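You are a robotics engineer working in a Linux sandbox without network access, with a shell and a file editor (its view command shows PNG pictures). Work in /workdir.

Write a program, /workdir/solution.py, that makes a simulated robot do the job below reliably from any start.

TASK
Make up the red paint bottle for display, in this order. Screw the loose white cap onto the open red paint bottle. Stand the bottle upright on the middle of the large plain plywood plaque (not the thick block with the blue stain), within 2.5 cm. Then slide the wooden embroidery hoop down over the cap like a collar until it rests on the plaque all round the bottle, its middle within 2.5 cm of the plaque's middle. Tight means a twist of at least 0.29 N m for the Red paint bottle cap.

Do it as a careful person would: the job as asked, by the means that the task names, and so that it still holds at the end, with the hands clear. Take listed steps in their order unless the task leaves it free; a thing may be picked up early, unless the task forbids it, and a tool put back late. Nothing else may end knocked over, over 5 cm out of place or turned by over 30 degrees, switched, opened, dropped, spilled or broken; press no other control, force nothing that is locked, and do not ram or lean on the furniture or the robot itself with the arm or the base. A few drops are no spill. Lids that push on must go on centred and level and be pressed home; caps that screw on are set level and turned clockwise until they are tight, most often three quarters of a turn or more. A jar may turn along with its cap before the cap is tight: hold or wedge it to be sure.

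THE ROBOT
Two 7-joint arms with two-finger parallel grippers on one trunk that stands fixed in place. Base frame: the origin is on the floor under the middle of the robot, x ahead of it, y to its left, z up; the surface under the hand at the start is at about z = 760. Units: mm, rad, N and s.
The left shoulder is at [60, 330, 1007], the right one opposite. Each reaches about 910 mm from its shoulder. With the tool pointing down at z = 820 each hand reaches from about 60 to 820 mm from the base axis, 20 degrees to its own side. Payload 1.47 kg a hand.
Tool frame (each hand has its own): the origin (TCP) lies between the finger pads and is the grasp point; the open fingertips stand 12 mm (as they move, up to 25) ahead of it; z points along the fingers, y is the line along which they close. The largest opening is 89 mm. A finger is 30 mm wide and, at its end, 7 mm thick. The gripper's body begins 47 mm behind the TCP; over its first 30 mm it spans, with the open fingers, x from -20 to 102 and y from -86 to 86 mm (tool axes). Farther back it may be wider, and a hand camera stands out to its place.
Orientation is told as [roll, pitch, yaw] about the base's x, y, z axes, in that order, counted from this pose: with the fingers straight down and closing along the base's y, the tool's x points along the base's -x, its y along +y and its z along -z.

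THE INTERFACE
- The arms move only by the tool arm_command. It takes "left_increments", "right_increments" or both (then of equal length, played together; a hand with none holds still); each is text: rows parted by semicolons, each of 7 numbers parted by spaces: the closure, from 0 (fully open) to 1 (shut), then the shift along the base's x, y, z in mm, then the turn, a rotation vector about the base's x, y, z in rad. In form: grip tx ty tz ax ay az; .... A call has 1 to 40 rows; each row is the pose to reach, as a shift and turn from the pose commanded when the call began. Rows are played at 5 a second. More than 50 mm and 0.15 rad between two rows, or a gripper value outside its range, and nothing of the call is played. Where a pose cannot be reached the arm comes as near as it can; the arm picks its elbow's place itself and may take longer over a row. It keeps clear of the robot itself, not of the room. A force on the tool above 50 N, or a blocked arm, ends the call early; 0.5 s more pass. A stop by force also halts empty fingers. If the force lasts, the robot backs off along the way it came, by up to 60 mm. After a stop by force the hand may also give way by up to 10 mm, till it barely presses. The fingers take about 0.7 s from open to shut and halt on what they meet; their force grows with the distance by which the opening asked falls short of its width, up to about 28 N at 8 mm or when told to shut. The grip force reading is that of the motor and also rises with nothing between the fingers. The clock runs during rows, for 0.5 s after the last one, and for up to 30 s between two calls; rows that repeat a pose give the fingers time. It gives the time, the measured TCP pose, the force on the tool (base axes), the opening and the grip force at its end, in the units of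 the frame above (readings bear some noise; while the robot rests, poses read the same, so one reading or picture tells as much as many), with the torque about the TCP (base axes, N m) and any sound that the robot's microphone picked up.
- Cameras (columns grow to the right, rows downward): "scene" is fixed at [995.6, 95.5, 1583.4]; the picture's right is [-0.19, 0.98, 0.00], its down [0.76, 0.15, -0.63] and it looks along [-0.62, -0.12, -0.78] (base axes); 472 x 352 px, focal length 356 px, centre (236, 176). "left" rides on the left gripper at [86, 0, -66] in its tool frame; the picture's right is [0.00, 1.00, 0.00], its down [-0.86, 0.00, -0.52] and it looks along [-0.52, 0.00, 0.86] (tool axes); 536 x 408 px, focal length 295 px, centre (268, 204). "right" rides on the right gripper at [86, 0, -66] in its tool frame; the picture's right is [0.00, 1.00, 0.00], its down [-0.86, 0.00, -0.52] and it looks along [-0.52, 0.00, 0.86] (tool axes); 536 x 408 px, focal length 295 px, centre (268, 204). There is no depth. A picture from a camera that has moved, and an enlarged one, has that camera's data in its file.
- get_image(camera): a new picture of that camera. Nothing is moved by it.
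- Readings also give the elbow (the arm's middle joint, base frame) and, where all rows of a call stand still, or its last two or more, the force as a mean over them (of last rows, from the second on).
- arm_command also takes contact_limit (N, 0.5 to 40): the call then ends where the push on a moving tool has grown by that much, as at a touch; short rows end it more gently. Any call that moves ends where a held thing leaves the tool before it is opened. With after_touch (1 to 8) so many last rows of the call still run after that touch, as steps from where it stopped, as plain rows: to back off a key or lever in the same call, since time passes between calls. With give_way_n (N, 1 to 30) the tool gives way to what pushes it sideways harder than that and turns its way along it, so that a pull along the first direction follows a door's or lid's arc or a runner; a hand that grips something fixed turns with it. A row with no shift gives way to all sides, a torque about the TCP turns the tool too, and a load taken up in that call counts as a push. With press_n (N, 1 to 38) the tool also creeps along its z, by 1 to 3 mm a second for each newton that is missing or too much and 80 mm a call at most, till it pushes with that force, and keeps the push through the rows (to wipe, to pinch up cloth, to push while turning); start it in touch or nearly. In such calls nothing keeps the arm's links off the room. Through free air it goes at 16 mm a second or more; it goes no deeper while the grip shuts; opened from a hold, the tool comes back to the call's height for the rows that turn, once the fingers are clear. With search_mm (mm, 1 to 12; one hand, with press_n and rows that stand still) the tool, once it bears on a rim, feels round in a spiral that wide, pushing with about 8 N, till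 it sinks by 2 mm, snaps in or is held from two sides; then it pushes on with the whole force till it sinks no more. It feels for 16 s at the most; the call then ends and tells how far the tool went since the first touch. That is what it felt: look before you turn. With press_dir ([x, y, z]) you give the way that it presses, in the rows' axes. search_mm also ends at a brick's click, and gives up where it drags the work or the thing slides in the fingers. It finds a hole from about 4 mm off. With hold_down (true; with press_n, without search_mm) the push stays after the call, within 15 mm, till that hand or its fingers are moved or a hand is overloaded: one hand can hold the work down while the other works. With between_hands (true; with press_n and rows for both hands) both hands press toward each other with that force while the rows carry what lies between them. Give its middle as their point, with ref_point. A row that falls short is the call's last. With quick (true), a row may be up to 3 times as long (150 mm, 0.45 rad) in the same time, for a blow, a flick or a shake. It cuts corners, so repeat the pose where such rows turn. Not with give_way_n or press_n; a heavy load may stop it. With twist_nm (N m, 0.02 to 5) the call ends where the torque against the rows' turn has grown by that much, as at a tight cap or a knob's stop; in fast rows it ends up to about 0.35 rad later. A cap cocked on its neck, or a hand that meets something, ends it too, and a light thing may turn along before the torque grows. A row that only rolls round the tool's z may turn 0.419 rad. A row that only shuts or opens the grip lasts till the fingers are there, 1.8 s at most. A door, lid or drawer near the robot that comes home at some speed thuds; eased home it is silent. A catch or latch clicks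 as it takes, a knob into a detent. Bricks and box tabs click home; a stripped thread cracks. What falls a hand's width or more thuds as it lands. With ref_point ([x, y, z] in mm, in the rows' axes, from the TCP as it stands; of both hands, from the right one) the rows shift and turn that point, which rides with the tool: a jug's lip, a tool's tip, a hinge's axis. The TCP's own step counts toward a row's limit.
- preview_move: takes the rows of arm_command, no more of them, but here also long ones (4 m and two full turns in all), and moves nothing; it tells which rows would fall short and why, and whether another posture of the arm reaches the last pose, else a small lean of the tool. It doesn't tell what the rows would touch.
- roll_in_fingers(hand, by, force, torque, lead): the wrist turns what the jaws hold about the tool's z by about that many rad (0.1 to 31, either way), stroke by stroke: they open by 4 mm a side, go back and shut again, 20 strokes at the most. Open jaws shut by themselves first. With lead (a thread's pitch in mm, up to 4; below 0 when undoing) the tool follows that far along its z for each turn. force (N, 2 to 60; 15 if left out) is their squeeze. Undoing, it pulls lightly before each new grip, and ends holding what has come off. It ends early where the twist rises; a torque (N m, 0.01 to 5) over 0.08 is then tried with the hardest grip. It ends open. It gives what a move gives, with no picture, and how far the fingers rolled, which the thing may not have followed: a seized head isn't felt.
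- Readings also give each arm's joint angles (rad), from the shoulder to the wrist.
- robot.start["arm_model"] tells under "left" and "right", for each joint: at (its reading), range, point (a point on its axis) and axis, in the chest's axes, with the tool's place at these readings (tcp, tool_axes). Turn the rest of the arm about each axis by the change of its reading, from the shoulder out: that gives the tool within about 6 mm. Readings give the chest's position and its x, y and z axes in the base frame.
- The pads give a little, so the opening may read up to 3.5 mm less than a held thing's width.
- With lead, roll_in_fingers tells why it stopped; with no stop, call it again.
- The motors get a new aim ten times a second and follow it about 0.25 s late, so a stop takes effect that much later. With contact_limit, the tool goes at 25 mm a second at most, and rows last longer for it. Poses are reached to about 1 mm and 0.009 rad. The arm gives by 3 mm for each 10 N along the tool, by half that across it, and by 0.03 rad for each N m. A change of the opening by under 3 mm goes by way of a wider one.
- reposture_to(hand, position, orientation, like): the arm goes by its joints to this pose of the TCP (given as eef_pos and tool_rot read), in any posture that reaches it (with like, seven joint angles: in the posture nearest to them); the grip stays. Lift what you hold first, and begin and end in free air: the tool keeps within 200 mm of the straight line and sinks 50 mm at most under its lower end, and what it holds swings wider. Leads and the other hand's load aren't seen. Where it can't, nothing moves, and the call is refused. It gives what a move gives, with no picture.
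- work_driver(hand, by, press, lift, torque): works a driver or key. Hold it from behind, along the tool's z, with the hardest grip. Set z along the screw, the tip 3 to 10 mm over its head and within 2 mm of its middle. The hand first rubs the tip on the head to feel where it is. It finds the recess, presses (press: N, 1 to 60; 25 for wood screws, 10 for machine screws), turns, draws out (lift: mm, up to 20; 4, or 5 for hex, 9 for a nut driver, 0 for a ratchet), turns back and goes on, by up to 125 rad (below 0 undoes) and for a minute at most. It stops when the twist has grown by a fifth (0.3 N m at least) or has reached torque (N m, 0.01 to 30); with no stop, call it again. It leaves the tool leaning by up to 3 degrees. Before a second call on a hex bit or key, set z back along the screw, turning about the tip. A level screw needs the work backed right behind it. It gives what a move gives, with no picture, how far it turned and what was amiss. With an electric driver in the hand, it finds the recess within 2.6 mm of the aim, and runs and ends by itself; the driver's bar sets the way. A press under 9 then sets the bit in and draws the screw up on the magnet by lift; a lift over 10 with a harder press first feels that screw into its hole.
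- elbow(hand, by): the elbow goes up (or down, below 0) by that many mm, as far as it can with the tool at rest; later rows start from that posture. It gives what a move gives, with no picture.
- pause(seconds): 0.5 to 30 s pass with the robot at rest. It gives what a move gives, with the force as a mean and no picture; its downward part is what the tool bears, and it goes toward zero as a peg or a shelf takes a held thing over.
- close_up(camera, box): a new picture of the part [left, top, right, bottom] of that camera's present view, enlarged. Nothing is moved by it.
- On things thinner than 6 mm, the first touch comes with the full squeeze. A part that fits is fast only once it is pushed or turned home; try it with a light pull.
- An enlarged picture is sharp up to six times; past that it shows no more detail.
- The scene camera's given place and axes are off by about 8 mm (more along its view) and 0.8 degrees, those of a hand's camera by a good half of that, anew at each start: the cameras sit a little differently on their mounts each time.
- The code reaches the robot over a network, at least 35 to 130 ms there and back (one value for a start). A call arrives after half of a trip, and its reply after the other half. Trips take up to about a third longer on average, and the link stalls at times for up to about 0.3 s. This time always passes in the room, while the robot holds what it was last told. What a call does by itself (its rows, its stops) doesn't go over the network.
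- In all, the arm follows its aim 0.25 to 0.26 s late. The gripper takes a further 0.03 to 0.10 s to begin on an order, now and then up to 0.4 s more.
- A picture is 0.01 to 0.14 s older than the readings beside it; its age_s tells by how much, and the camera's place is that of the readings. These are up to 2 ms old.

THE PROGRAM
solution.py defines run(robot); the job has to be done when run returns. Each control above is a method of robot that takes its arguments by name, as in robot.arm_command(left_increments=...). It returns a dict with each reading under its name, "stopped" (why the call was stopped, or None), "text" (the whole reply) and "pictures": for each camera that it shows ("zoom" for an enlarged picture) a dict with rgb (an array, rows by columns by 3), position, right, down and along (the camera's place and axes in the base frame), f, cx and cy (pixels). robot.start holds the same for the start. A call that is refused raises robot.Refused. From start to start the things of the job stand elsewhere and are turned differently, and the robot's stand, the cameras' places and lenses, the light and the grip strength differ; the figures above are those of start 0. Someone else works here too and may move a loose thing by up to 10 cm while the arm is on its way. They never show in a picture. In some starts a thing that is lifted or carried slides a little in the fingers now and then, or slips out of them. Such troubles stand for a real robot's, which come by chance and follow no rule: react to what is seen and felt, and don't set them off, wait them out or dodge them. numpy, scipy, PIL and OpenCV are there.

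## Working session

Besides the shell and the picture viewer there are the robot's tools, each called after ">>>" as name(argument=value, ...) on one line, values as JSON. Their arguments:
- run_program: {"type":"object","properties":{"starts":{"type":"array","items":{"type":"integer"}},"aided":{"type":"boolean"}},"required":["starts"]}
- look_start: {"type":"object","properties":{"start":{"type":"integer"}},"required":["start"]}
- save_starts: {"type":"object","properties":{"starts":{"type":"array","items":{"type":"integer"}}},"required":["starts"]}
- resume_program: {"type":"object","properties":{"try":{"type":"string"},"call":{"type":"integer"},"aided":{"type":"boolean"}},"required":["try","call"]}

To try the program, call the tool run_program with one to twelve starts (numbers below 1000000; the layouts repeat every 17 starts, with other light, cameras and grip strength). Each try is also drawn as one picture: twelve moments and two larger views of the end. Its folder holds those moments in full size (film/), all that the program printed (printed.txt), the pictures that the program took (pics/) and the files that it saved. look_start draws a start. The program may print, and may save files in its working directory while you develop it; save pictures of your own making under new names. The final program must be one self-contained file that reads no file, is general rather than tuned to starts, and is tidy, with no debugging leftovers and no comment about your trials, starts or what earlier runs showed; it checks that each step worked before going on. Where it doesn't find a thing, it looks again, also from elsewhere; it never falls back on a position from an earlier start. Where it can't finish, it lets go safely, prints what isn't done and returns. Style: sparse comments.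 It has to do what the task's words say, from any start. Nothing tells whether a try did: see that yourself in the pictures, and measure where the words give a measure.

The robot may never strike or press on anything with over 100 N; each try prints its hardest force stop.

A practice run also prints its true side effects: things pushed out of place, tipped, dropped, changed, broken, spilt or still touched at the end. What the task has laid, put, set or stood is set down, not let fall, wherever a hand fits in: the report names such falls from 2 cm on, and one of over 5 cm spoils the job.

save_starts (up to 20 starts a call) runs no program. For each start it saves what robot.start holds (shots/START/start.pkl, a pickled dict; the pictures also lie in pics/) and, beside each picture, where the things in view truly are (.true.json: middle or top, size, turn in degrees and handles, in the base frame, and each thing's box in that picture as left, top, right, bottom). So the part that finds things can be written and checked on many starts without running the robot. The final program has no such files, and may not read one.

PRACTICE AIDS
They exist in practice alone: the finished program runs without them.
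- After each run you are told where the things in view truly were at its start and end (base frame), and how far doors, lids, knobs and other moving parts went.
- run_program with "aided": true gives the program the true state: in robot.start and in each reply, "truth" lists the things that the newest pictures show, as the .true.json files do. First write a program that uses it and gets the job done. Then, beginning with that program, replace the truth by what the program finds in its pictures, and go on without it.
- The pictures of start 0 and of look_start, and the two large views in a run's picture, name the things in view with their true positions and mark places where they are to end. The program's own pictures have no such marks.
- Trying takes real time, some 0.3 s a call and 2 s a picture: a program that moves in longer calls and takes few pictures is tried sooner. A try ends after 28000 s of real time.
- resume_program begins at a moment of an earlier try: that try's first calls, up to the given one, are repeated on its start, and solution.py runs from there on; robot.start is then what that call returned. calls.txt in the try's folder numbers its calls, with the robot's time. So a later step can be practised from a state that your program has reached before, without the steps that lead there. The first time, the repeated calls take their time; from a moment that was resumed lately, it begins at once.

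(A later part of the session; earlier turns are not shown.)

```bash
cd /workdir && cat dev/src/c_view.py dev/src/d_things.py
```

```text
# Colour layers are brightness, redness and woodiness. An edge's sense weighs inside minus outside.
SENSES = {"red": (-0.3, 1, 0), "wood": (0, 0, 1), "dark": (-1, 0, 0), "white": (2, -1, 0)}
SPACING = 3.0


class View:
    """One picture, in colour layers, with its camera's place."""

    def __init__(self, picture, position=None, axes=None):
        self.position = np.array(picture["position"] if position is None else position, float)
        self.axes = np.array([picture[k] for k in ("right", "down", "along")]) if axes is None else axes
        self.f, self.centre = picture["f"], np.array([picture["cx"], picture["cy"]]) - 0.5
        rgb = blur(picture["rgb"].astype(np.float32), 0.6) + 8
        grey = rgb.mean(axis=2)
        plain = (grey > 0.6 * np.percentile(grey, 90)) & (np.ptp(rgb, axis=2) < 0.25 * grey)
        r, g, b = (rgb / np.median(rgb[plain] if plain.any() else rgb[0], axis=0)).transpose(2, 0, 1)
        wood = np.clip((g - b) / (g + b) / 0.16, -0.3, 1.2)
        red = np.tanh(((r - g) / (r + g) - 0.08 * wood) / 0.25)
        self.layers = np.dstack([np.log((r + g + b) / 3), red, wood])
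        self.hidden = np.zeros(grey.shape, np.uint8)

    def project(self, points):
        local = (points - self.position) @ self.axes.T
        return self.centre + self.f * local[..., :2] / np.maximum(local[..., 2:], 5)

    def sample(self, image, uv, outside=0, smooth=True):
        if not uv.size:
            return np.zeros(uv.shape[:2] + image.shape[2:], image.dtype)
        return cv2.remap(image, np.clip(uv, -9, 9999).astype(np.float32), None,
                         cv2.INTER_LINEAR if smooth else cv2.INTER_NEAREST, borderValue=outside)

    def cover(self, pieces):
        """A mask of what is hidden already or lies behind these pieces."""
        mask = np.zeros_like(self.hidden)
        for points, _ in pieces:
            paint(mask, self.project(points), 1)
        return grow(mask, 3) | self.hidden

    def hide(self, balls):
        depths = (balls[:, :3] - self.position) @ self.axes[2]
        for (u, v), radius, depth in zip(self.project(balls[:, :3]), balls[:, 3], depths):
            if depth > 2 * radius:
                cv2.circle(self.hidden, (round(u), round(v)), round(self.f * radius / depth), 1, -1)

    def bare(self, spots):
        """Which of these spots show as empty table."""
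        light, red, wood = blur(self.layers, 1.0).transpose(2, 0, 1)
        odd = (np.hypot(*np.gradient(light)) > 0.025) | (light < -0.6) | (red > 0.25) | (np.abs(wood) > 0.3)
        odd = grow(odd.astype(np.uint8) | self.hidden, 4)
        return self.sample(odd, self.project(spots[None]), 1, smooth=False)[0] == 0

    def share(self, thing, hidden):
        """How much of a thing is in sight."""
        return 1 - float(self.sample(hidden, self.project(thing.balls[None, :, :3]), 1, smooth=False).mean())

    def outline(self, pieces, hidden):
        """Points on the visible outline of convex pieces, with outward picture normals and senses."""
        names, labels, found = list(SENSES), np.zeros_like(hidden), []
        for points, sense in sorted(pieces, key=lambda piece: -norm(piece[0].mean(0) - self.position)):
            uv, label = self.project(points), names.index(sense) + 1
            paint(labels, uv, label)
            hull = cv2.convexHull(uv.astype(np.float32), returnPoints=False).ravel()
            hull = np.r_[hull, hull[0]]
            steps = np.diff(uv[hull], axis=0)
            length = np.r_[0, np.cumsum(norm(steps, axis=1) + 1e-9)]
            s = np.arange(0.5, min(length[-1], 3000), SPACING)
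            along = steps[np.searchsorted(length, s) - 1]
            found.append(np.column_stack([*(np.interp(s, length, points[hull, i]) for i in range(3)),
                                          along[:, ::-1] * (1, -1) / norm(along, axis=1)[:, None],
                                          np.full(len(s), label)]))
        found = np.vstack(found)
        across = self.project(found[:, :3])[:, None] + found[:, None, 3:5] * np.array([-1.5, 2.0])[:, None]
        inner, outer = self.sample(labels, across, smooth=False).T
        seen = ~self.sample(hidden, across, 1, smooth=False).any(axis=1)
        found = found[seen & (inner == found[:, 5]) & (outer != found[:, 5])]
        return found[:, :3], found[:, 3:5], np.array(list(SENSES.values()))[found[:, 5].astype(int) - 1]

    def measure(self, pieces, hidden, pivot, freedom, reach):
        """For each outline point: its travel per freedom, the edge strengths across it, its share in mm."""
        points, normals, senses = self.outline(pieces, hidden)
        uv = self.project(points)
        moves = freedom[:3].T[:, None] + np.cross(freedom[3:].T[:, None], points - pivot)
        slopes = ((self.project(points + moves / 100) - uv) * normals).sum(axis=2).T * 100
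        steps = np.arange(-2 * reach - 2, 2 * reach + 3) / 2
        profile = self.sample(self.layers, uv[:, None] + normals[:, None] * steps[:, None], (np.nan,) * 3)
        profile = np.einsum("nkc,nc->nk", profile, senses)
        size = SPACING * (points - self.position) @ self.axes[2] / self.f
        return slopes, np.nan_to_num(profile[:, :-4] - profile[:, 4:]), size


def blur(image, sigma):
    return cv2.GaussianBlur(image, (0, 0), sigma)


def grow(image, radius):
    return cv2.dilate(image, cv2.getStructuringElement(cv2.MORPH_ELLIPSE, (2 * round(radius) + 1,) * 2))


def paint(image, uv, value):
    hull = cv2.convexHull(np.round(np.clip(uv, -3000, 3000) * 16).astype(np.int32))
    cv2.fillConvexPoly(image, hull, value, shift=4)


def vote(slopes, strength):
    """The values of the first three freedoms that put most outline points on edges."""
    slopes = slopes[:, :3]
    sizes = np.sqrt((slopes ** 2).mean(axis=0))
    step = max(1.0, (np.prod(5 * sizes + 1) / 6000) ** (1 / len(sizes)))
    grid = np.meshgrid(*(np.linspace(-2.5, 2.5, 2 * int(2.5 * size / step) + 3) for size in sizes))
    grid = np.stack(grid, -1).reshape(-1, len(sizes))
    wide = ndimage.maximum_filter1d(np.sqrt(np.clip(strength - 0.02, 0, 0.4)), 2 * int(step) + 1)
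    wide[:, [0, -1]] = 0
    index = np.clip(np.round(2 * grid @ slopes.T).astype(int) + wide.shape[1] // 2, 0, wide.shape[1] - 1)
    votes = wide[np.arange(len(wide)), index].mean(axis=1)
    return grid[np.argmax(votes * (1 - 0.03 * norm(grid, axis=1)))]


def motions(*columns):
    """The freedoms of a fit, from ("shift" or "turn", vector of its likely size)."""
    return np.array([[*v, 0, 0, 0] if what == "shift" else [0, 0, 0, *v] for what, v in columns], float).T


def fit(views, hidden, pieces, pivot, freedom):
    """The rigid motion about the pivot that lays the pieces' outlines on the edges in the views.

    Gives the shift, the turn, the share of the outline that has an edge, and that outline's length.
    """
    x = np.zeros(freedom.shape[1])
    for stage, reach in enumerate((70, 9, 6, 4, 3, 3)):
        shift, R = freedom[:3] @ x, turn(freedom[3:] @ x)
        moved = [((points - pivot) @ R.T + pivot + shift, sense) for points, sense in pieces]
        slopes, strength, size = map(np.concatenate, zip(*(
            view.measure(moved, mask, pivot + shift, freedom, reach) for view, mask in zip(views, hidden))))
        if len(size) < 8:
            return shift, R, 0.0, 0.0
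        if stage == 0:
            x[:3] = vote(slopes, strength)
            continue
        offsets = np.arange(-2 * reach, 2 * reach + 1) / 2
        peaks = strength * (strength >= ndimage.maximum_filter1d(strength, 3))
        best = np.argmax((peaks * np.exp(-2 * (offsets / reach) ** 2))[:, 1:-1], axis=1) + 1
        a, b, c = (strength[np.arange(len(size)), best + k] for k in (-1, 0, 1))
        offset = offsets[best] + np.clip((c - a) / np.maximum(2 * b - a - c, 1e-6), -1, 1) / 4
        clear = np.clip((b - 0.03) / 0.12, 0, 1) * (b >= np.maximum(a, c))
        step = np.zeros_like(x)
        for width in (reach / 2, reach / 4, 1, 1):
            weight = clear / (1 + ((offset - slopes @ step) / width) ** 2) / 2
            step = np.linalg.solve((slopes.T * weight) @ slopes + np.eye(len(x)),
                                   slopes.T @ (weight * offset) - x)
        x += step
    on_edge = (clear > 0.1) & (np.abs(offset - slopes @ step) < np.maximum(1.5, 2 / size))
    return freedom[:3] @ x, turn(freedom[3:] @ x), float(on_edge.mean()), float(size.sum())


def box(xs, ys, zs):
    return np.array([(x, y, z) for x in xs for y in ys for z in zs], float)


def rings(*profile, n=32):
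    a = np.arange(n) * 2 * np.pi / n
    return np.vstack([np.column_stack([r * np.cos(a), r * np.sin(a), np.full(n, h)]) for h, r in profile])


def fingertips(width):
    """The ends of both fingers in the tool's axes, as convex pieces."""
    pieces = []
    for s in (-1, 1):
        pad, back = s * (width / 2 + np.array([0, 3])), s * (width / 2 + np.array([1.5, 7]))
        pieces += [np.vstack([box((-14.6, 14), pad, (-36, -1.8)), box((-13.1, 12.5), pad, (-0.3,))]),
                   box((-10, 15), back, (-36, -1.0)), box((-10, 15), back + s, (-36, -17.2))]
    return [(points + tip_reach(width) * UP, "dark") for points in pieces]


def fingers(width):
    """Both whole fingers in the tool's axes, generously."""
    tip, w = tip_reach(width), width / 2
    return [(points * (1, s, 1), "dark") for s in (-1, 1)
            for points in (box((-15, 15.5), (w, w + 9), (-45, tip)), box((-15, 15.5), (w + 7, w + 14), (-45, tip - 30)),
                           np.vstack([box((-17, 19), (w + 8, w + 19), (tip - 42,)),
                                      box((-17, 19), (w + 3, w + 32), (tip - 65,))]))]


def hoop_shape():
    tube = rings((0, TUBE_R), n=10)[:, [0, 2, 1]] + (HOOP_R, 0, TUBE_R)
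    cuts = [tube @ turn(UP * a).T for a in np.linspace(0, 2 * np.pi, 25)]
    return [(np.vstack(pair), "wood") for pair in zip(cuts, cuts[1:])]


def plaque_shape(corner=8.0):
    rim = rings((0, corner), (PLAQUE_H, corner), n=16) @ turn(UP * np.pi / 16).T
    return [(rim + np.sign(rim) * (*(np.array(PLAQUE_SIZE) / 2 - corner), 0), "wood")]


BODY = [(rings((0, BOTTLE_R - 1), (1.5, BOTTLE_R), (45, BOTTLE_R), (60.5, BOTTLE_R), (72.5, NECK_R)), "red")]
CAP = rings((0, CAP_R), (CAP_H - 0.8, CAP_R), (CAP_H, CAP_R - 0.6))
SHAPES = {
    "bottle": BODY + [(rings((72.5, NECK_R), (BOTTLE_H - 0.3, NECK_R)), "red")],
    "capped": BODY + [(CAP + (CAPPED_H - CAP_H) * UP, "white")],
    "cap": [(CAP, "white")],
    "hoop": hoop_shape(),
    "plaque": plaque_shape(),
}
MIDDLES = {"bottle": 42.0, "cap": CAP_H / 2, "hoop": TUBE_R, "plaque": PLAQUE_H / 2}
RADII = {"bottle": BOTTLE_R, "cap": CAP_R}


class Thing:
    """A thing's pose. The hoop's x axis points to its clasp, the plaque's along its length."""

    def __init__(self, kind, p, R=np.eye(3), capped=False):
        self.kind, self.p, self.R, self.capped = kind, np.array(p, float), R, capped
        self.axis, self.yaw = R[:, 2], bearing(R[:, 0])
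        self.middle = self.p + MIDDLES[kind] * self.axis
        self.upright, self.lying = self.axis[2] > 0.7, abs(self.axis[2]) <= 0.7

    @property
    def pieces(self):
        return [(points @ self.R.T + self.p, sense)
                for points, sense in SHAPES["capped" if self.capped else self.kind]]

    @property
    def balls(self):
        if self.kind == "bottle":
            shape = [(0, 0, z, BOTTLE_R + 1) for z in (15, 35, 55)] + [(0, 0, 78, 17)]
        elif self.kind == "cap":
            shape = [(*(7 * heading(a) + 6 * UP), 9) for a in range(6)]
        elif self.kind == "hoop":
            shape = [(*(HOOP_R * heading(a) + TUBE_R * UP), TUBE_R + 1) for a in np.arange(0, 6.28, 0.13)]
        else:
            shape = [(x, y, 0, 10) for x in range(-52, 53, 13) for y in range(-32, 33, 16)]
        shape = np.array(shape, float)
        return np.column_stack([shape[:, :3] @ self.R.T + self.p, shape[:, 3]])

    @property
    def tilt(self):
        return float(norm(levelling(self.axis)))

    def moved(self, shift, R=np.eye(3), pivot=None):
        pivot = self.middle if pivot is None else pivot
        return Thing(self.kind, R @ (self.p - pivot) + pivot + shift, R @ self.R, self.capped)


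def resting(kind, spot, capped=False):
    """The poses in which a thing may rest with its middle over this spot of a level surface."""
    def pose(yaw, tilt, height):
        R = turn(UP * yaw) @ turn((0, tilt, 0))
        return Thing(kind, spot + height * UP - MIDDLES[kind] * R[:, 2], R, capped)

    yaws = rad(np.arange(0, 180, 12)) if kind == "plaque" else [0.0]
    poses = [pose(yaw, 0, MIDDLES[kind]) for yaw in yaws]
    if kind in RADII:
        poses += [pose(yaw, np.pi / 2, RADII[kind]) for yaw in rad(np.arange(0, 360, 15))]
    return poses + [pose(0, np.pi, MIDDLES[kind])] * (kind == "cap")


def sketch(thing, eye, onto, shape, step):
    """The pattern that a thing should give in a picture laid flat."""
    image = np.zeros(shape, np.float32)
    pieces = sorted(thing.pieces, key=lambda piece: -norm(piece[0].mean(axis=0) - eye))
    if thing.kind != "cap":
        for points, sense in pieces:
            paint(image, onto(points), 1.0)
        around = grow(image, 10 / step) - grow(image, 2.5 / step)
        if thing.kind == "bottle":
            bands = [(rings((low, BOTTLE_R), (high, BOTTLE_R)) @ thing.R.T + thing.p, value)
                     for low, high, value in ((0, 9, 1.0), (9, 43, 0.4))]
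            bands += [(points[(points - thing.middle) @ thing.axis > 0], 1.0 if sense == "red" else -0.7)
                      for points, sense in thing.pieces]
            for points, value in bands[::1 if (eye - thing.middle) @ thing.axis > 0 else -1]:
                paint(image, onto(points), value)
        weight = 2.5 if thing.kind == "bottle" else 1.2
        return image / max(image[image > 0].sum(), 1) - weight * around / max(around.sum(), 1)
    points = pieces[0][0]
    paint(image, onto(points * (1, 1, 0) + points[:, 2].min() * UP), -0.5)
    image = blur(image, 7 / step)
    paint(image, onto(points), -0.4)
    if thing.lying:
        for level, value in ((-2, -0.15), (5, 0.08)):
            paint(image, onto(points[points[:, 2] > thing.middle[2] + level]), value)
    inside, closed, _ = np.split(points, 3)
    if (eye - closed[0]) @ thing.axis > 0:
        paint(image, onto(closed), -0.2 if thing.lying else 0.1)
    elif (eye - inside[0]) @ thing.axis < 0:
        paint(image, onto(inside), -0.2 if thing.lying else 0.1)
        paint(image, onto(thing.p + 0.86 * (inside - thing.p)), -0.65)
    return image


def match(view, poses, radius, hidden, step):
    """Slide each pose over the table within the radius; gives each one's best score and shift."""
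    origin, eye, kind = poses[0].middle, view.position, poses[0].kind

    def onto(points):
        return (eye + (points - eye) * (origin[2] - eye[2]) / np.minimum(points[:, 2:] - eye[2], -15)
                - origin)[:, :2] / step

    extent = max(np.abs(onto(np.vstack([p for p, _ in pose.pieces]))).max() for pose in poses[::3])
    half, slack = int(min(extent + 13 / step, 80)), int(radius / step) + 1
    axis = np.arange(-half - slack, half + slack + 1) * step
    uv = view.project(origin + np.dstack([*np.meshgrid(axis, axis), np.zeros((len(axis),) * 2)]))
    seen = 1 - view.sample(hidden, uv, 1, smooth=False).astype(np.float32)
    light, red, wood = view.sample(view.layers, uv).transpose(2, 0, 1)
    red, wood = np.clip((red - 0.35) / 0.35, 0, 1), np.clip((wood - 0.3) / 0.35, 0, 1)
    if kind == "cap":
        plain = seen * (1 - red) * (1 - wood)
        image = plain * (light - blur(light * plain, 14 / step) / (blur(plain, 14 / step) + 1e-3))
        pixel = norm(origin - eye) / view.f / step
        window = np.hypot(*np.mgrid[-half:half + 1, -half:half + 1]) < half
        energy = cv2.matchTemplate(image ** 2 + 0.03 * (seen - plain), window.astype(np.float32), cv2.TM_CCORR)
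    else:
        image = seen * (red if kind == "bottle" else wood * (1 - red) * np.clip((light + 0.9) / 0.5, 0.4, 1))
    if np.abs(image).max() < 0.1:
        return [(0.0, np.zeros(3))] * len(poses)
    results = []
    for pose in poses:
        pattern = sketch(pose, eye, lambda points: onto(points) + half, (2 * half + 1,) * 2, step)
        if kind == "cap":
            pattern = window * (blur(pattern, max(0.6, 0.7 * pixel)) - blur(pattern, 14 / step))
        scores = cv2.matchTemplate(image, pattern, cv2.TM_CCORR)
        if kind == "cap":
            own = (pattern ** 2).sum()
            scores /= np.sqrt(own * (np.maximum(energy, 0) + 0.08 * own)) * np.maximum(1, energy / own / 3)
        _, score, _, (i, j) = cv2.minMaxLoc(scores)
        results.append((score, np.array([i - slack, j - slack, 0.0]) * step))
    return results
```

```bash
cd /workdir && cat dev/src/e_eyes.py
```

```text
KINDS = ("bottle", "plaque", "hoop", "cap")
LEAST_SCORE = {"bottle": 0.4, "plaque": 0.48, "hoop": 0.24, "cap": 0.62}
LEAST_SUPPORT = {"bottle": 0.48, "plaque": 0.68, "hoop": 0.52}
LEAST_OUTLINE = {"bottle": 130, "plaque": 60, "hoop": 200}
MOUNT_PLAY = np.diag([3.5, 3.0, 5.0, 0.005, 0.005, 0.005])
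SPOTS = box(np.arange(200, 1000, 20), np.arange(-600, 601, 20), (TABLE,))


class Eyes:
    """The cameras, and what they have shown of the table."""

    def __init__(self, link, hands):
        self.link, self.hands = link, hands
        self.mounts, self.things, self.doubts = {}, {}, []
        self.bare = np.zeros(len(SPOTS), bool)
        self.bottle_states = (False,)

    def picture(self, camera):
        return self.link.call("get_image", camera=camera)["pictures"][camera]

    def hand_view(self, hand):
        picture = self.picture(hand.name)
        given = View(picture)
        place, axes = self.mounts.get(hand.name, (hand.R.T @ (given.position - hand.p), given.axes @ hand.R))
        if hand.name not in self.mounts and hand.width > OPENING - 1.5:
            # The open fingers show how the camera really sits on its mount.
            view = View(picture, place, axes)
            view.hidden[int(0.86 * len(view.hidden)):] = 1
            shift, R, support, _ = fit([view], [view.hidden], fingertips(OPENING), place, MOUNT_PLAY)
            if support > 0.8:
                place, axes = self.mounts[hand.name] = place - R.T @ shift, axes @ R
        view = View(picture, hand.p + hand.R @ place, axes @ hand.R.T)
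        view.hidden = view.cover([(points @ hand.R.T + hand.p, sense) for points, sense in fingers(hand.width)])
        return view

    def close_views(self, *hands):
        self.link.pause(0.5)
        return [self.hand_view(hand) for hand in hands]

    def all_views(self):
        """Both hands' views, then the scene's."""
        views = self.close_views(*self.hands) + [View(self.picture("scene"))]
        for view, owner in zip(views, (*self.hands, None)):
            for hand in self.hands:
                if hand is not owner:
                    view.hide(hand.balls)
            self.bare |= view.bare(SPOTS)
        return views

    @property
    def clutter(self):
        """Balls on what was never seen as empty table, the things of the job apart."""
        own = np.vstack([thing.balls for thing in self.things.values()])
        spots = SPOTS[~self.bare]
        spots = spots[norm(spots[:, None, :2] - own[None, :, :2], axis=2).min(axis=1) > 45]
        return np.column_stack([spots + 8 * UP, np.full(len(spots), 12.0)])

    def floor(self, p):
        """The spot of the plaque or the table under this point."""
        plaque = self.things.get("plaque")
        on_plaque = plaque and (np.abs((p - plaque.p) @ plaque.R[:, :2]) < np.array(PLAQUE_SIZE) / 2).all()
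        return at_height(p, TABLE + PLAQUE_H * bool(on_plaque))

    def mask(self, view, kind, searching=False):
        hiding = {"bottle": (), "plaque": ("bottle",) if searching else ("bottle", "hoop"),
                  "hoop": ("bottle", "plaque") if searching else ("bottle",), "cap": ("bottle", "hoop")}[kind]
        return view.cover([piece for name in hiding if name in self.things for piece in self.things[name].pieces])

    def judge(self, views, masks, kind, spot, radius):
        """The resting pose near this spot that best explains the views, after its score."""
        spot = at_height(spot, TABLE) if kind == "plaque" else self.floor(spot)
        poses = [pose for capped in (self.bottle_states if kind == "bottle" else (False,))
                 for pose in resting(kind, spot, capped)]
        scores, weight, found = np.zeros(len(poses)), 0.06, []
        for view, mask in zip(views, masks):
            step = max(norm(spot - view.position) / 400, 0.7) * (1 if kind == "cap" else 1.5)
            _, shift = max(match(view, poses, radius, mask, 1.5 * step), key=lambda result: result[0])
            near = [pose.moved(shift) for pose in poses]
            results = match(view, near, 14, mask, step)
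            seen = min(view.share(near[0], mask), view.share(poses[0], mask) + 0.3) ** 2
            scores += seen * np.array([score for score, _ in results])
            weight += seen
            found.append([(score * seen / step, pose.moved(shift)) for pose, (score, shift) in zip(near, results)])
        scores = scores / weight - [0.06 * pose.lying for pose in poses]
        best = int(np.argmax(scores))
        return scores[best], max((each[best] for each in found), key=lambda pair: pair[0])[1]

    def search(self, views, kind):
        """The likeliest place of a thing on the whole table, or None."""
        masks, hits, spots = [self.mask(view, kind, True) for view in views], [], []
        for spot in box(np.arange(250, 1000, 120), np.arange(-600, 601, 120), (TABLE,)):
            poses = resting(kind, spot, kind == "bottle" and self.bottle_states[-1])
            for view, mask in zip(views, masks):
                results = match(view, poses[:1] + poses[1::2], 65, mask, 2.5 if kind == "cap" else 4)
                score, shift = max(results, key=lambda result: result[0])
                hits.append((score, spot + shift))
        for score, spot in sorted(hits, key=lambda hit: -hit[0]):
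            if score > 0.1 and len(spots) < 6 and all(apart(spot, other) > 35 for other in spots):
                spots.append(spot)

        def merit(candidate):
            score, thing = candidate
            far = min(apart(thing.p, self.things[kind].p) / 400, 1) if kind in self.things else 0
            return score - 0.15 * far - 0.15 * sum(apart(thing.p, p) < 30 for name, p in self.doubts if name == kind)

        candidates = [self.judge(views, masks, kind, spot, 35) for spot in spots]
        candidates = [candidate for candidate in candidates if candidate[0] > LEAST_SCORE[kind]]
        return max(candidates, key=merit)[1] if candidates else None

    def track(self, view, thing):
        """The exact pose of a thing that lies about where it is thought to, or None."""
        kind, mask = thing.kind, self.mask(view, thing.kind)
        if kind == "cap":
            score, cap = self.judge([view], [mask], kind, thing.middle, 15)
            if score < LEAST_SCORE[kind]:
                return None
            poses = [cap.moved(0, turn(UP * a)) for a in rad(np.arange(-9, 10, 3) if cap.lying else [0])]
            results = match(view, poses, 3, mask, max(norm(cap.p - view.position) / 500, 0.4))
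            best = int(np.argmax([score for score, _ in results]))
            return poses[best].moved(results[best][1])
        x, y, _ = np.eye(3)
        freedom = [("shift", 5 * x), ("shift", 5 * y)]
        if kind == "plaque" or thing.lying:
            freedom += [("turn", rad(4) * UP)]
        if kind == "hoop" and "plaque" in self.things and apart(thing.p, self.things["plaque"].p) < 140:
            freedom += [("shift", 1.5 * UP), ("turn", rad(1.5) * x), ("turn", rad(1.5) * y)]
        shift, R, support, length = fit([view], [mask], thing.pieces, thing.middle, motions(*freedom))
        if support < LEAST_SUPPORT[kind] or length < LEAST_OUTLINE[kind]:
            return None
        thing = thing.moved(shift, R)
        return with_clasp(view, self.mask(view, kind, True), thing) if kind == "hoop" else thing

    def locate(self, view, kind):
        """Look for a thing near its known place; true where it was found."""
        thing = self.track(view, self.things[kind])
        if thing is None or kind == "bottle" and len(self.bottle_states) > 1:
            score, thing = self.judge([view], [self.mask(view, kind, True)], kind, self.things[kind].middle, 40)
            thing = self.track(view, thing) if score > 0.8 * LEAST_SCORE[kind] else None
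        if thing is not None:
            self.things[kind] = thing
        return thing is not None

    def find(self, views, kind):
        """Look for a thing in the hands' views and the scene's; true where it was found."""
        def clearest(thing):
            return sorted(views[:-1], key=lambda view: norm(thing.p - view.position)
                          / (view.share(thing, view.hidden) ** 2 + 0.01))

        if kind in self.things and self.locate(clearest(self.things[kind])[0], kind):
            return True
        thing = self.search(views, kind)
        if thing is not None:
            self.things[kind] = thing
            any(self.locate(view, kind) for view in clearest(thing))
        return thing is not None

    def held(self, hand, *others):
        """Measure how the load really sits in the fingers; true where that could be seen."""
        views, thing = self.close_views(hand, *others), hand.carried
        across, ahead = hand.R[:, 1], np.cross(UP, hand.R[:, 1])
        masks, pivot, guesses = [0 * view.hidden for view in views], thing.middle, [(0, 0, 0)]
        if thing.kind == "hoop":
            masks, pivot = [self.mask(view, "hoop") for view in views], hand.p + 21 * hand.R[:, 2]
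            guesses += [rad(a) * axis for a in (12, -12, 24, -24) for axis in (across, ahead)]
            freedom = [("shift", 3 * ahead), ("turn", rad(4) * across), ("turn", rad(3) * ahead), ("shift", 2 * UP)]
        elif thing.kind == "bottle":
            guesses += [rad(a) * across for a in (8, -8, 16, -16)]
            freedom = [("turn", rad(3) * across), ("shift", 3 * UP), ("shift", across), ("shift", ahead)]
        else:
            guesses += [rad(a) * across for a in (12, -12)]
            freedom = [("shift", 2.5 * ahead), ("shift", 2 * UP), ("turn", rad(3) * across), ("shift", across)]
        for guess in guesses:
            start = thing.moved(0, turn(guess), pivot)
            shift, R, support, _ = fit(views, masks, start.pieces, pivot, motions(*freedom))
            if support > 0.52:
                hand.note_load(start.moved(shift, R, pivot))
                return True
        return False


def with_clasp(view, mask, hoop):
    """The hoop turned so that its x axis points to the clasp, where that shows."""
    uv = view.project(rings(*((TUBE_R, HOOP_R + r) for r in (8, 10, 12, 21)), n=72) @ hoop.R.T + hoop.p)
    uv = uv.reshape(4, 72, 2)
    brass = np.clip(view.sample(view.layers, uv)[..., 2], 0, 1) * (1 - view.sample(mask, uv, 1, smooth=False))
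    signs = ndimage.uniform_filter1d(brass[:3].mean(axis=0) - brass[3], 4, mode="wrap")
    if signs.max() < 0.3:
        return hoop
    return hoop.moved(0, turn(hoop.axis * (np.argmax(signs) - 0.5) * np.pi / 36))
```

```bash
cd /workdir && cat dev/src/f_job.py
```

```text
LEAN, SIDE_LEAN, SIDE_HEIGHT = rad(45), rad(78), 46.0
CAP_GRIP, STROKE, STANDOFF = 27.0, 0.6, 130.0
WIDTHS = {"bottle": 2 * BOTTLE_R - 0.5, "cap": 2 * CAP_R + 0.4, "hoop": 2 * TUBE_R}
SPARE = {"bottle": 26.0, "cap": 22.0, "hoop": 22.0}

# inside: the thing's middle in the tool's axes. facing: a lying thing's axis from the hand's azimuth.
Grip = namedtuple("Grip", "tilt end_tilt inside facing")
Move = namedtuple("Move", "cost hand grip begin end q")
Capping = namedtuple("Capping", "cost azimuth q_left pick q_right")


def grips(thing, tipping=False):
    """The ways to take a thing, to carry it as it is or to tip it a quarter turn toward upright."""
    def low(tilt, end_tilt, facing=None, side=0):
        height = RADII[thing.kind] if thing.lying else MIDDLES[thing.kind]
        depth = {"bottle": 9, "cap": 4, "hoop": 3}[thing.kind]
        x = np.sign(tilt) * ((height - 0.7 - depth * np.cos(tilt)) / abs(np.sin(tilt)) - 15)
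        return Grip(tilt, end_tilt, np.array([x, side * HOOP_R, tip_reach(WIDTHS[thing.kind]) - depth]), facing)

    if thing.kind == "hoop":
        return [low(LEAN, LEAN, side=side) for side in (1, -1)]
    if thing.lying:
        return ([low(rad(55), rad(-35), np.pi), low(rad(-35), rad(55), 0.0)] if tipping
                else [low(LEAN, LEAN, facing) for facing in (0.0, np.pi)])
    if thing.kind == "cap":
        return [low(rad(55), rad(-35)) if tipping else low(LEAN, LEAN)]
    return [Grip(LEAN, LEAN, np.array([0.0, 0.0, 6.0]), None)]


def grip_pose(middle, grip, azimuth, tilt):
    R = aim(azimuth, tilt)
    return middle - R @ grip.inside, R


def on_clasp(hoop, grip, R):
    return hoop.kind == "hoop" and abs(wrap(bearing(-R[:, 1] * grip.inside[1]) - hoop.yaw)) < rad(30)


def side_pose(bottle, azimuth):
    return bottle.p - 10 * heading(azimuth) + SIDE_HEIGHT * UP, aim(azimuth, SIDE_LEAN)


class Planner:
    """Chooses hands, directions and free spots."""

    def __init__(self, eyes):
        self.eyes, self.things, (self.left, self.right) = eyes, eyes.things, eyes.hands
        self.failures = []

    def obstacles(self, kind):
        """The other things of the job, but for a plaque that this one lies on."""
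        own = self.things[kind].balls
        return np.vstack([thing.balls for name, thing in self.things.items()
                          if name != kind and not (name == "plaque" and gap(own, thing.balls) < 0)]
                         + [np.zeros((0, 4))])

    def crowding(self, poses, width, obstacles, clutter):
        balls = np.vstack([hand_balls(p, R, width) for p, R in poses])
        room = gap(balls, obstacles)
        if room < 2:
            return np.inf
        return max(0, 22 - room) / 5 + min(max(0, 5 - gap(balls[balls[:, 2] < TABLE + 60], clutter)) / 10, 1.5)

    def reluctance(self, kind, hand, azimuth):
        return 0.5 * sum(abs(wrap(azimuth - a)) < rad(10) for k, h, a in self.failures if (k, h) == (kind, hand))

    def move(self, kind, goal, lift, tipping=False):
        """The best way to take a thing so that its middle comes to the goal, or None."""
        thing, obstacles, clutter = self.things[kind], self.obstacles(kind), self.eyes.clutter
        tall = self.things["bottle"].balls if kind != "bottle" else np.zeros((0, 4))
        width, moves = WIDTHS[kind] + SPARE[kind], []
        for hand in (self.left, self.right):
            arm = hand.arm
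            for grip in grips(thing, tipping):
                ends = []
                for swing in rad([] if tipping else [0, -15, 15, -30, 30, -50, 50]):
                    end = bearing(goal - arm.shoulder) + swing
                    p, R = grip_pose(goal, grip, end, grip.end_tilt)
                    strain = arm.follow(arm.posture(p, R), [(p + lift * UP, R)])[1]
                    ends.append((strain + 0.3 * abs(swing) + self.reluctance(kind, hand, end)
                                 + self.crowding([(p, R)], width - 8, tall, clutter) / 2, end))
                swings = rad(np.arange(-180, 180, 20) if tipping else np.arange(-100, 101, 20))
                begins = (bearing(thing.middle - arm.shoulder) + swings if grip.facing is None
                          else [bearing(thing.axis) - grip.facing])
                for begin in begins if tipping or np.isfinite(min(ends)[0]) else ():
                    p, R = grip_pose(thing.middle, grip, begin, grip.tilt)
                    way = [(p - d * R[:, 2], R) for d in (0, 40, 80, STANDOFF)]
                    if tipping:
                        over, R1 = grip_pose(goal, grip, begin, grip.end_tilt)
                        way += [(over - d * R1[:, 2], R1) for d in (0, 50, 100)]
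                    cost = self.crowding(way, width, obstacles, clutter) + self.reluctance(kind, hand, begin)
                    if not np.isfinite(cost) or on_clasp(thing, grip, R):
                        continue
                    q = arm.posture(p, R)
                    cost += arm.follow(q, way[3:4])[1]
                    moves += [Move(cost + extra + 0.2 * abs(wrap(end - begin)), hand, grip, begin, end, q)
                              for extra, end in ([(0, begin)] if tipping else ends)]
        best = None
        for move in sorted((move for move in moves if np.isfinite(move.cost)), key=lambda move: move.cost)[:25]:
            if best is None or move.cost < best.cost:
                p, R = grip_pose(goal, move.grip, move.end, move.grip.end_tilt)
                strain = move.hand.arm.follow(move.q, [(p + 30 * UP, R), (p, R), (p - STANDOFF * R[:, 2], R)])[1]
                if move.cost + strain / 2 < (best.cost if best else np.inf):
                    best = move._replace(cost=move.cost + strain / 2)
        return best

    def capping(self, bottle):
        """The best way for the left hand to hold this bottle while the right one caps it, or None."""
        left, right, clutter, holds = self.left.arm, self.right.arm, self.eyes.clutter, []
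        others = np.vstack([thing.balls for kind, thing in self.things.items() if kind != "bottle"])
        over = bottle.p + (BOTTLE_H + 15) * UP
        for azimuth in rad(np.arange(-135, -14, 15)):
            p, R = side_pose(bottle, azimuth)
            way = [(p + t * (25 * UP - 70 * heading(azimuth)), R) for t in (0, 0.5, 1)]
            cost = self.crowding(way, OPENING, others, clutter) + self.reluctance("bottle", self.left, azimuth)
            if np.isfinite(cost):
                q_left, q_right = left.posture(p, R), right.posture(over, aim(azimuth))
                cost += left.follow(q_left, [way[2], (way[2][0] + 120 * UP, R)])[1] + 0.5 * abs(azimuth + rad(80))
                cost += right.follow(q_right, [(over, aim(azimuth + s * STROKE)) for s in (1, -1)])[1]
                holds.append(Capping(cost, azimuth, q_left, azimuth, q_right))
        holds = sorted((hold for hold in holds if np.isfinite(hold.cost)), key=lambda hold: hold.cost)
        if bottle.capped:
            return holds[0] if holds else None
        best, grip = None, self.things["cap"].p + CAP_GRIP * UP
        for hold in holds[:4]:
            around = np.vstack([bottle.balls, hand_balls(*side_pose(bottle, hold.azimuth), WIDTHS["bottle"]),
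                                left.balls(hold.q_left)]) + (0, 0, 0, 8)
            around = np.vstack([around, self.things["hoop"].balls]) if "hoop" in self.things else around
            for swing in sorted(rad(np.arange(-160, 161, 20)), key=lambda swing: abs(swing - STROKE)):
                R = aim(hold.azimuth + swing)
                cost = (hold.cost + 0.4 * abs(swing - STROKE) + self.reluctance("cap", self.right, hold.azimuth + swing)
                        + self.crowding([(grip + z * UP, R) for z in (0, 40, 80, STANDOFF)], 52, around, clutter))
                if cost < (best.cost if best else np.inf):
                    q, strain = right.follow(hold.q_right, [(over + 60 * UP, aim(hold.azimuth)),
                                                            (grip + STANDOFF * UP, R), (grip, R)])
                    if cost + strain < (best.cost if best else np.inf):
                        best = hold._replace(cost=cost + strain, pick=hold.azimuth + swing, q_right=q)
        return best

    def free_spots(self, kind):
        """Shifts that take a thing to empty table within easy reach, the handiest first."""
        thing, clutter = self.things[kind], self.eyes.clutter
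        others = np.vstack([other.balls for name, other in self.things.items() if name != kind])
        handy = (self.left.arm.shoulder + self.right.arm.shoulder) / 2 + (410, -170 if kind == "cap" else -50, 0)
        spots = SPOTS[self.bare & (norm((SPOTS - handy)[:, :2], axis=1) < 330)]
        shifts = []
        for spot in sorted(spots, key=lambda spot: apart(spot, handy) + 0.6 * apart(spot, thing.p)):
            shift = at_height(spot - thing.middle, TABLE - self.eyes.floor(thing.middle)[2])
            balls = thing.moved(shift).balls
            if (norm(shift) > 40 and all(norm(shift - other) > 35 for other in shifts)
                    and gap(balls, clutter) > 15 and gap(balls, others) > (30 if kind == "hoop" else 65)):
                shifts.append(shift)
                yield shift


class Job:
    def __init__(self, robot):
        self.link = Link(robot)
        self.hands = self.left, self.right = Hand(self.link, "left"), Hand(self.link, "right")
        self.eyes = Eyes(self.link, self.hands)
        self.things, self.plan = self.eyes.things, Planner(self.eyes)
        self.tight, self.placed, self.placings, self.attempt = False, set(), [], None

    def other(self, hand):
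        return self.right if hand is self.left else self.left

    @property
    def top(self):
        return self.things["plaque"].p + PLAQUE_H * UP

    # Looking

    def survey(self):
        """Find all things: from where the hands are, then from other places."""
        if "bottle" in self.things and len(self.eyes.bottle_states) > 1:
            self.things["bottle"] = self.things["bottle"].moved(0)
        views = self.eyes.all_views()
        for kind in KINDS:
            if kind == "cap" and self.things["bottle"].capped:
                self.things.pop("cap", None)
            elif not self.eyes.find(views, kind):
                self.look_around(kind)
                views = self.eyes.all_views()

    def look_around(self, kind):
        spots = list(box((420, 640, 820), (-300, 0, 300), (TABLE,)))
        if kind in self.things:
            spots = [self.things[kind].p] + sorted(spots, key=lambda spot: apart(spot, self.things[kind].p))
        for spot in [None] + spots:
            self.park()
            if spot is not None:
                hand = self.left if spot[1] > 0 else self.right
                out = bearing(spot - hand.arm.shoulder)
                reach = np.clip(apart(spot, hand.arm.shoulder) - 70, 400, 660)
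                p, R = at_height(hand.arm.shoulder + reach * heading(out), TABLE + 220), aim(out, LEAN)
                q = hand.arm.posture(p, R)
                if q is None:
                    continue
                hand.travel(p, R, q)
            if self.eyes.find(self.eyes.all_views(), kind):
                return
        raise GiveUp(f"the {kind} is nowhere to be seen")

    def confirm(self, kind, hand, within):
        """Look closely at a thing, which must still be as it was planned for."""
        old = self.things[kind]
        if not self.eyes.locate(self.eyes.close_views(hand)[0], kind):
            self.eyes.doubts.append((kind, old.p))
            raise Retry(f"the {kind} is not where it was")
        new = self.things[kind]
        if apart(new.middle, old.middle) > within or new.axis @ old.axis < 0.85 or new.capped != old.capped:
            raise Retry(f"the {kind} is not as it was")
        return new

    def follow_plaque(self, hand, *kinds):
        """Make sure of the plaque and what stands on it while a hand carries something."""
        view = self.eyes.close_views(hand)[0]
        if not all([self.eyes.locate(view, kind) for kind in kinds]):
            self.link.pause(2)
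            views = self.eyes.all_views()
            if not all([self.eyes.find(views, kind) for kind in kinds]):
                raise Retry("the plaque is out of sight")

    # Carrying

    def park(self):
        for hand in sorted(self.hands, key=lambda hand: -hand.p[2]):
            hand.park()

    def carry(self, hand, p, R=None, speed=110.0, **options):
        stopped = hand.move(p, R, speed=speed, spin=0.45, ease=True, **options)
        self.check_load(hand)
        if stopped or norm(p - hand.p) > 6:
            raise Retry(f"the {hand.load.kind} could not be carried on ({stopped or 'out of reach'})")

    def check_load(self, hand):
        self.things[hand.load.kind] = hand.carried
        if not hand.gripping:
            raise Retry(f"the {hand.load.kind} slipped out of the fingers")

    def place_load(self, hand, p, **options):
        """Bring the load's underside to this point, standing upright."""
        thing = hand.carried
        w = levelling(thing.axis) * (thing.tilt > rad(3.5))
        if norm(w) > rad(30):
            raise Retry(f"the {thing.kind} has turned in the fingers")
        goal = p + turn(w) @ (hand.p - thing.p), turn(w) @ hand.R
        self.carry(hand, *goal, **options)
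        return goal

    def haul(self, hand, p, R, lift, before_crossing=None):
        """Carry the load until it hangs over this pose: low at first, higher where it must be."""
        tall = self.other(hand).balls
        if hand.load.kind != "bottle":
            tall = np.vstack([tall, self.things["bottle"].balls])

        def way(z):
            w = turn_between(hand.R, R)
            return [(at_height(hand.p + (p - hand.p) * t, z), turn(w * t) @ hand.R) for t in np.linspace(0, 1, 17)]

        def room(pose):
            load = hand.load.moved(*pose, np.zeros(3))
            return gap(np.vstack([hand_balls(*pose, hand.width), load.balls]), tall)

        z = max(hand.origin[0][2] + lift, p[2] + min(lift, 17), hand.p[2])
        rooms = [room(pose) for pose in way(z)]
        blocked = next((k for k, each in enumerate(rooms) if each < min(rooms[0] - 3, 40)), None)
        if blocked is None or blocked > 2:
            self.carry(hand, at_height(hand.p, z))
            self.carry(hand, *way(z)[-1 if blocked is None else blocked - 1])
        if blocked is not None:
            while z < TABLE + 260 and min(room(pose) for pose in way(z)[1:]) < 12:
                z += 8
            self.carry(hand, at_height(hand.p, z))
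            if before_crossing:
                return before_crossing()
            self.carry(hand, at_height(p, z), R)

    def pick(self, kind, move):
        hand, grip, begin = move.hand, move.grip, move.begin
        self.attempt = kind, hand, begin
        self.other(hand).park()
        standing, opening = kind == "bottle" and not self.things[kind].lying, WIDTHS[kind] + SPARE[kind]
        hand.open(OPENING if standing else opening)
        p, R = grip_pose(self.things[kind].middle, grip, begin, grip.tilt)
< truncated lines 288-337 >
...1
            if tried > 12:
                break
            move = suits(thing.moved(shift)) and self.plan.move(kind, thing.middle + shift, 30)
            if move:
                path = np.vstack([thing.moved(shift * t).balls for t in np.linspace(0, 1, 12)])
                clear = gap(path, np.vstack([self.plan.obstacles(kind), self.eyes.clutter])) > 8
                hand = self.pick(kind, move)
                p, R = grip_pose(thing.middle + shift, move.grip, move.end, move.grip.end_tilt)
                self.haul(hand, p, R, 4 if clear and thing.kind == "bottle" else 28)
                self.put_down(hand, p[2])
                return self.look_at_result(kind, hand)
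        raise GiveUp(f"no hand can bring the {kind} within easy reach")

    def tip_up(self, kind):
        """Turn a fallen bottle or cap a quarter turn toward upright."""
        thing = self.things[kind]
        goal = self.eyes.floor(thing.middle) + (MIDDLES[kind] if thing.lying else RADII[kind]) * UP
        move = self.plan.move(kind, goal, 30, tipping=True)
        if move is None:
            return self.relocate(kind)
        hand = self.pick(kind, move)
        azimuth = bearing(np.cross(UP, hand.R[:, 1]))
        middle = at_height(hand.carried.middle, goal[2] + 20)
        self.carry(hand, hand.p + middle - hand.carried.middle)
        for tilt in np.linspace(move.grip.tilt, move.grip.end_tilt, 3)[1:]:
            self.carry(hand, *grip_pose(middle, move.grip, azimuth, tilt))
        hand.origin = hand.p - 20 * UP, hand.R
        self.put_down(hand, hand.p[2] - 20)
        self.look_at_result(kind, hand)

    def let_go(self):
        """Put back what is still held, open the hands and stand clear."""
        for hand in sorted(self.hands, key=lambda hand: -hand.p[2]):
            try:
                if hand.gripping:
                    self.haul(hand, *hand.origin, 20)
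                    self.put_down(hand, hand.origin[0][2])
            except Retry:
                if hand.gripping:
                    hand.touch(-150 * UP, 3, 25)
            if hand.p[2] < TABLE + 150:
                hand.open(hand.width + 20)
                hand.shift(15 * UP - 65 * hand.R[:, 2], speed=80)
            hand.open()
            hand.park()

    # Capping

    def hold_bottle(self, azimuth, q):
        hand, back = self.left, 25 * UP - 70 * heading(azimuth)
        self.attempt = "bottle", hand, azimuth
        hand.open()
        p, R = side_pose(self.things["bottle"], azimuth)
        hand.travel(p + back + 120 * UP, R, q)
        hand.go(side_pose(self.confirm("bottle", hand, 30), azimuth)[0] + back, R)
        p, _ = side_pose(self.confirm("bottle", hand, 10), azimuth)
        hand.go(p + back / 2, R, speed=80)
        if hand.move(p, R, speed=25, contact_limit=4):
            raise Retry("the left hand met something on its way to the bottle")
        bottle = self.confirm("bottle", hand, 8)
        hand.settle(*side_pose(bottle, azimuth), 1.0)
        hand.open(WIDTHS["bottle"] + 10)
        if not hand.shut(WIDTHS["bottle"]):
            raise Retry("the left hand did not get hold of the bottle")
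        self.things["bottle"] = bottle.moved(R[:, 1] * ((hand.p - bottle.p) @ R[:, 1]))

    def take_cap(self, cap, R):
        """Come down on a cap from above and grip it."""
        hand, p = self.right, cap.p + CAP_GRIP * UP
        hand.go(p + 22 * UP, R)
        if hand.move(p, R, speed=25, contact_limit=4):
            raise Retry("the right hand met something on its way to the cap")
        hand.settle(p, R)
        if not hand.shut(WIDTHS["cap"]):
            raise Retry("the right hand did not get hold of the cap")
        hand.note_load(cap.moved(R[:, 1] * ((hand.p - cap.p) @ R[:, 1])))

    def fetch_cap(self, plan):
        """Take the cap from the table and hold it a little above the neck."""
        hand, R = self.right, aim(plan.pick)
        self.attempt = "cap", hand, plan.pick
        hand.open(52)
        hand.travel(self.things["cap"].p + (CAP_GRIP + STANDOFF) * UP, R, plan.q_right)
        self.take_cap(self.confirm("cap", hand, 20), R)
        over, R = self.things["bottle"].p + (BOTTLE_H + CAP_GRIP + 35) * UP, aim(plan.azimuth)
        try:
            self.haul(hand, at_height(over, hand.p[2]), R, 16)
            self.carry(hand, over, R)
            self.place_load(hand, self.confirm("bottle", hand, 8).p + (BOTTLE_H + 9) * UP, speed=60)
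        finally:
            self.eyes.bottle_states = (False, True)

    def retake_cap(self, plan):
        """Grip a cap that sits loose on the neck."""
        hand, R = self.right, aim(plan.azimuth)
        hand.open(52)
        hand.travel(self.things["bottle"].p + (BOTTLE_H + 90) * UP, R, plan.q_right)
        self.take_cap(self.cap_on_neck(self.right, self.left), R)

    def cap_on_neck(self, *hands):
        cap = Thing("cap", self.things["bottle"].p + (BOTTLE_H - 6) * UP)
        views, (x, y, _) = self.eyes.close_views(*hands), np.eye(3)
        freedom = motions(("shift", 3 * UP), ("turn", rad(4) * x), ("turn", rad(4) * y), ("shift", x), ("shift", y))
        shift, R, support, _ = fit(views, [view.hidden for view in views], cap.pieces, cap.middle, freedom)
        if support < 0.35:
            raise Retry("the cap is not on the neck")
        return cap.moved(shift, R)

    def seat_cap(self):
        """Let the cap down over the neck until it sits on the thread."""
        hand, neck = self.right, self.things["bottle"].p + BOTTLE_H * UP
        for _ in range(3):
            if hand.carried.p[2] < neck[2] - 3:
                return
            if hand.carried.p[2] < neck[2] + 6 and hand.touch((neck[2] + 8 - hand.carried.p[2]) * UP, 6):
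                return self.check_load(hand)
            seen = self.eyes.held(hand, self.left)
            self.check_load(hand)
            if not seen:
                raise Retry("the cap sits askew in the fingers")
            hand.settle(*self.place_load(hand, neck + 4 * UP, speed=40), 0.5)
            hand.touch(-16 * UP, 4)
            self.check_load(hand)
            if hand.carried.p[2] > neck[2] - 3:
                hand.play([(1.0, (0, 0, 0), (0, 0, 0))] * 2, press_n=5, search_mm=4)
                self.check_load(hand)
        if hand.carried.p[2] > neck[2] - 3:
            raise Retry("the cap did not go over the neck")

    def regrip(self, p, azimuth):
        """Let go of the cap and take it again at this pose."""
        hand = self.right
        d, w = p - hand.p, turn_between(hand.R, aim(azimuth))
        loose, n = 1 - (WIDTHS["cap"] + 9) / OPENING, int(norm(w) / 0.14) + 1
        rows = [(loose, (0, 0, 0), (0, 0, 0))] * 2
        rows += [(loose, d * k / n, w * k / n) for k in range(1, n + 1)] + [(loose, d, w)]
        hand.play(rows + [(1.0, d, w)] * 3)
        if abs(hand.width - WIDTHS["cap"]) > 3.5:
            raise Retry("the cap is not on the neck")

    def screw_cap(self, azimuth):
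        hand, seat, turned = self.right, self.right.carried.p, 0.0
        hand.load = None

        def angle():
            return wrap(bearing(hand.R[:, 0]) - azimuth)

        def stroke(by, **options):
            nonlocal turned
            before = angle()
            stopped = hand.shift(-UP * PITCH * by / (2 * np.pi), -UP * by, **options)
            turned += before - angle()
            return stopped

        def tighten():
            twists = [0.0]
            while twists[-1] < TWIST_AIM and angle() > -STROKE:
                stroke(np.clip((TWIST_AIM - twists[-1]) / 3, 0.04, 0.08), hold=3)
                twists.append(float(hand.reading("ft_torque")[2] - self.left.reading("ft_torque")[2]) / 2)
            return twists[-1] >= TWIST_AIM or np.median(twists[-5:]) > TIGHT + 0.03

        snug = stroke(STROKE, press_n=4, twist_nm=0.2, ref_point=(seat - hand.p).tolist())
        for _ in range(20):
            z = max(seat[2] - PITCH * turned / (2 * np.pi), self.things["bottle"].p[2] + CAPPED_H - CAP_H)
            self.regrip(at_height(self.things["bottle"].p, z + CAP_GRIP), azimuth + STROKE)
            if snug and tighten():
                return
            snug = not snug and stroke(2 * STROKE, spin=0.5, twist_nm=0.2)
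        raise Retry("the cap turns without getting tight")

    def cap_bottle(self):
        bottle = self.things["bottle"]
        plan = self.plan.capping(bottle)
        if plan is None:
            if not bottle.capped and apart(self.things["cap"].p, self.right.arm.shoulder) > 700:
                return self.relocate("cap")
            try:
                return self.relocate("bottle", self.plan.capping)
            except GiveUp:
                if bottle.capped:
                    raise
                return self.relocate("cap")
        self.right.park()
        self.hold_bottle(plan.azimuth, plan.q_left)
        if bottle.capped:
            self.retake_cap(plan)
        else:
            self.fetch_cap(plan)
        self.seat_cap()
        self.screw_cap(plan.azimuth)
        self.right.open(50)
        self.right.shift(70 * UP, speed=80)
        cap = self.cap_on_neck(self.right, self.left)
        if cap.p[2] - bottle.p[2] > CAPPED_H - CAP_H + 3 or cap.tilt > rad(9):
            raise Retry("the cap is not down on its seat")
        self.tight, self.eyes.bottle_states = True, (True,)
        self.things["bottle"] = Thing("bottle", self.things["bottle"].p, capped=True)
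        self.things.pop("cap", None)
        self.right.rise(TABLE + 250)
        self.left.open()
        self.left.shift(25 * UP - 70 * heading(plan.azimuth), speed=100)
        self.left.rise(TABLE + 190)

    # Making up the display

    def check_placing(self, kind, hand, good):
        """Look at what has been set on the plaque; it counts if near its middle."""
        view = self.eyes.close_views(hand)[0]
        if not (self.eyes.locate(view, kind) and self.eyes.locate(view, "plaque")):
            raise Retry(f"the {kind} did not stay on the plaque")
        self.placings.append(kind)
        if apart(self.things[kind].p, self.top) < good + 4 * (self.placings.count(kind) - 1):
            self.placed.add(kind)

    def stand_bottle(self):
        middle = self.top + MIDDLES["bottle"] * UP
        move = self.plan.move("bottle", middle, 30)
        if move is None:
            return self.relocate("bottle")
        hand = self.pick("bottle", move)
        for _ in range(3):
            p, R = grip_pose(self.top + MIDDLES["bottle"] * UP, move.grip, move.end, LEAN)
            self.haul(hand, p - 95 * heading(move.end), R, 17)
            self.follow_plaque(hand, "plaque")
            self.eyes.held(hand)
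            aimed = self.top
            self.place_load(hand, aimed + 17 * UP)
            plaque = self.eyes.track(self.eyes.close_views(hand)[0], self.things["plaque"])
            if plaque and apart(plaque.p, aimed) < 4:
                break
        else:
            raise Retry("the plaque does not stay in its place")
        self.eyes.held(hand)
        self.place_load(hand, self.top + 10 * UP, speed=60)
        self.put_down(hand, hand.p[2] - 10)
        self.check_placing("bottle", hand, 7)

    def collar(self):
        bottle = self.things["bottle"]
        move = self.plan.move("hoop", self.top + TUBE_R * UP, CAPPED_H + 25)
        if move is None:
            return self.relocate("hoop")
        hand = self.pick("hoop", move)

        def hover(height, **options):
            seen = self.eyes.held(hand)
            self.check_load(hand)
            if not seen:
                raise Retry("the hoop sits askew in the fingers")
            if hand.carried.tilt > rad(5):
                self.place_load(hand, hand.carried.p, speed=60)
            self.place_load(hand, self.top + height * UP, **options)

        def look_again():
            self.follow_plaque(hand, "bottle", "plaque")
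            if not self.in_place("bottle"):
                raise Retry("the bottle is no longer on the middle of the plaque")

        if apart(hand.carried.p, bottle.p) < HOOP_R - BOTTLE_R:
            self.carry(hand, hand.p + 20 * UP, speed=60)
        else:
            p, R = grip_pose(self.top + TUBE_R * UP, move.grip, move.end, LEAN)
            self.haul(hand, at_height(p, hand.p[2]), R, 30, look_again)
            self.carry(hand, at_height(hand.p, p[2] + CAPPED_H + 20))
            hover(CAPPED_H + 20)
            self.carry(hand, hand.p, R)
            look_again()
            hover(CAPPED_H + 20)
        hover(14, speed=50)
        hover(9, speed=50)
        self.put_down(hand, hand.p[2] - 9)
        self.check_placing("hoop", hand, 6)

    def in_place(self, kind):
        thing = self.things[kind]
        return kind in self.placed and thing.upright and apart(thing.p, self.top) < 20

    def step(self):
        """Do the next thing that is still to be done; false once there is none."""
        bottle, hoop = self.things["bottle"], self.things["hoop"]
        if not self.in_place("bottle") and (apart(hoop.p, self.top) < HOOP_R + 45 and self.tight
                                            or apart(hoop.p, bottle.middle) < HOOP_R + BOTTLE_R):
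            self.relocate("hoop")
        elif not bottle.upright:
            self.tip_up("bottle")
        elif not self.tight:
            if bottle.capped or self.things["cap"].upright:
                self.cap_bottle()
            else:
                self.tip_up("cap")
        elif not self.in_place("bottle"):
            self.placed.discard("hoop")
            self.stand_bottle()
        elif not self.in_place("hoop"):
            self.collar()
        else:
            self.park()
            self.survey()
            return not (self.in_place("bottle") and self.in_place("hoop"))
        return True

    def undone(self):
        steps = (("screwing on the cap", self.tight), ("standing the bottle on the plaque", "bottle" in self.placed),
                 ("laying the hoop round it", "hoop" in self.placed))
        return ", ".join(name for name, done in steps if not done) or "the last check"

    def do(self):
        fresh = False
        for _ in range(30):
            try:
                if not fresh:
                    self.let_go() if self.things else None
                    self.survey()
                fresh = True
                if not self.step():
                    return
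            except Retry as trouble:
                print(f"Trouble: {trouble}.")
                self.plan.failures += [self.attempt] if self.attempt else []
                fresh, self.attempt = False, None
        raise GiveUp("too many tries")


def run(robot):
    job = Job(robot)
    try:
        job.do()
        print("The bottle is capped, stands on the plaque and wears the hoop.")
    except GiveUp as reason:
        print(f"Stopped because {reason}. Not done: {job.undone()}.")
        try:
            job.let_go()
        except Retry as trouble:
            print(f"The hands are not clear: {trouble}.")
```

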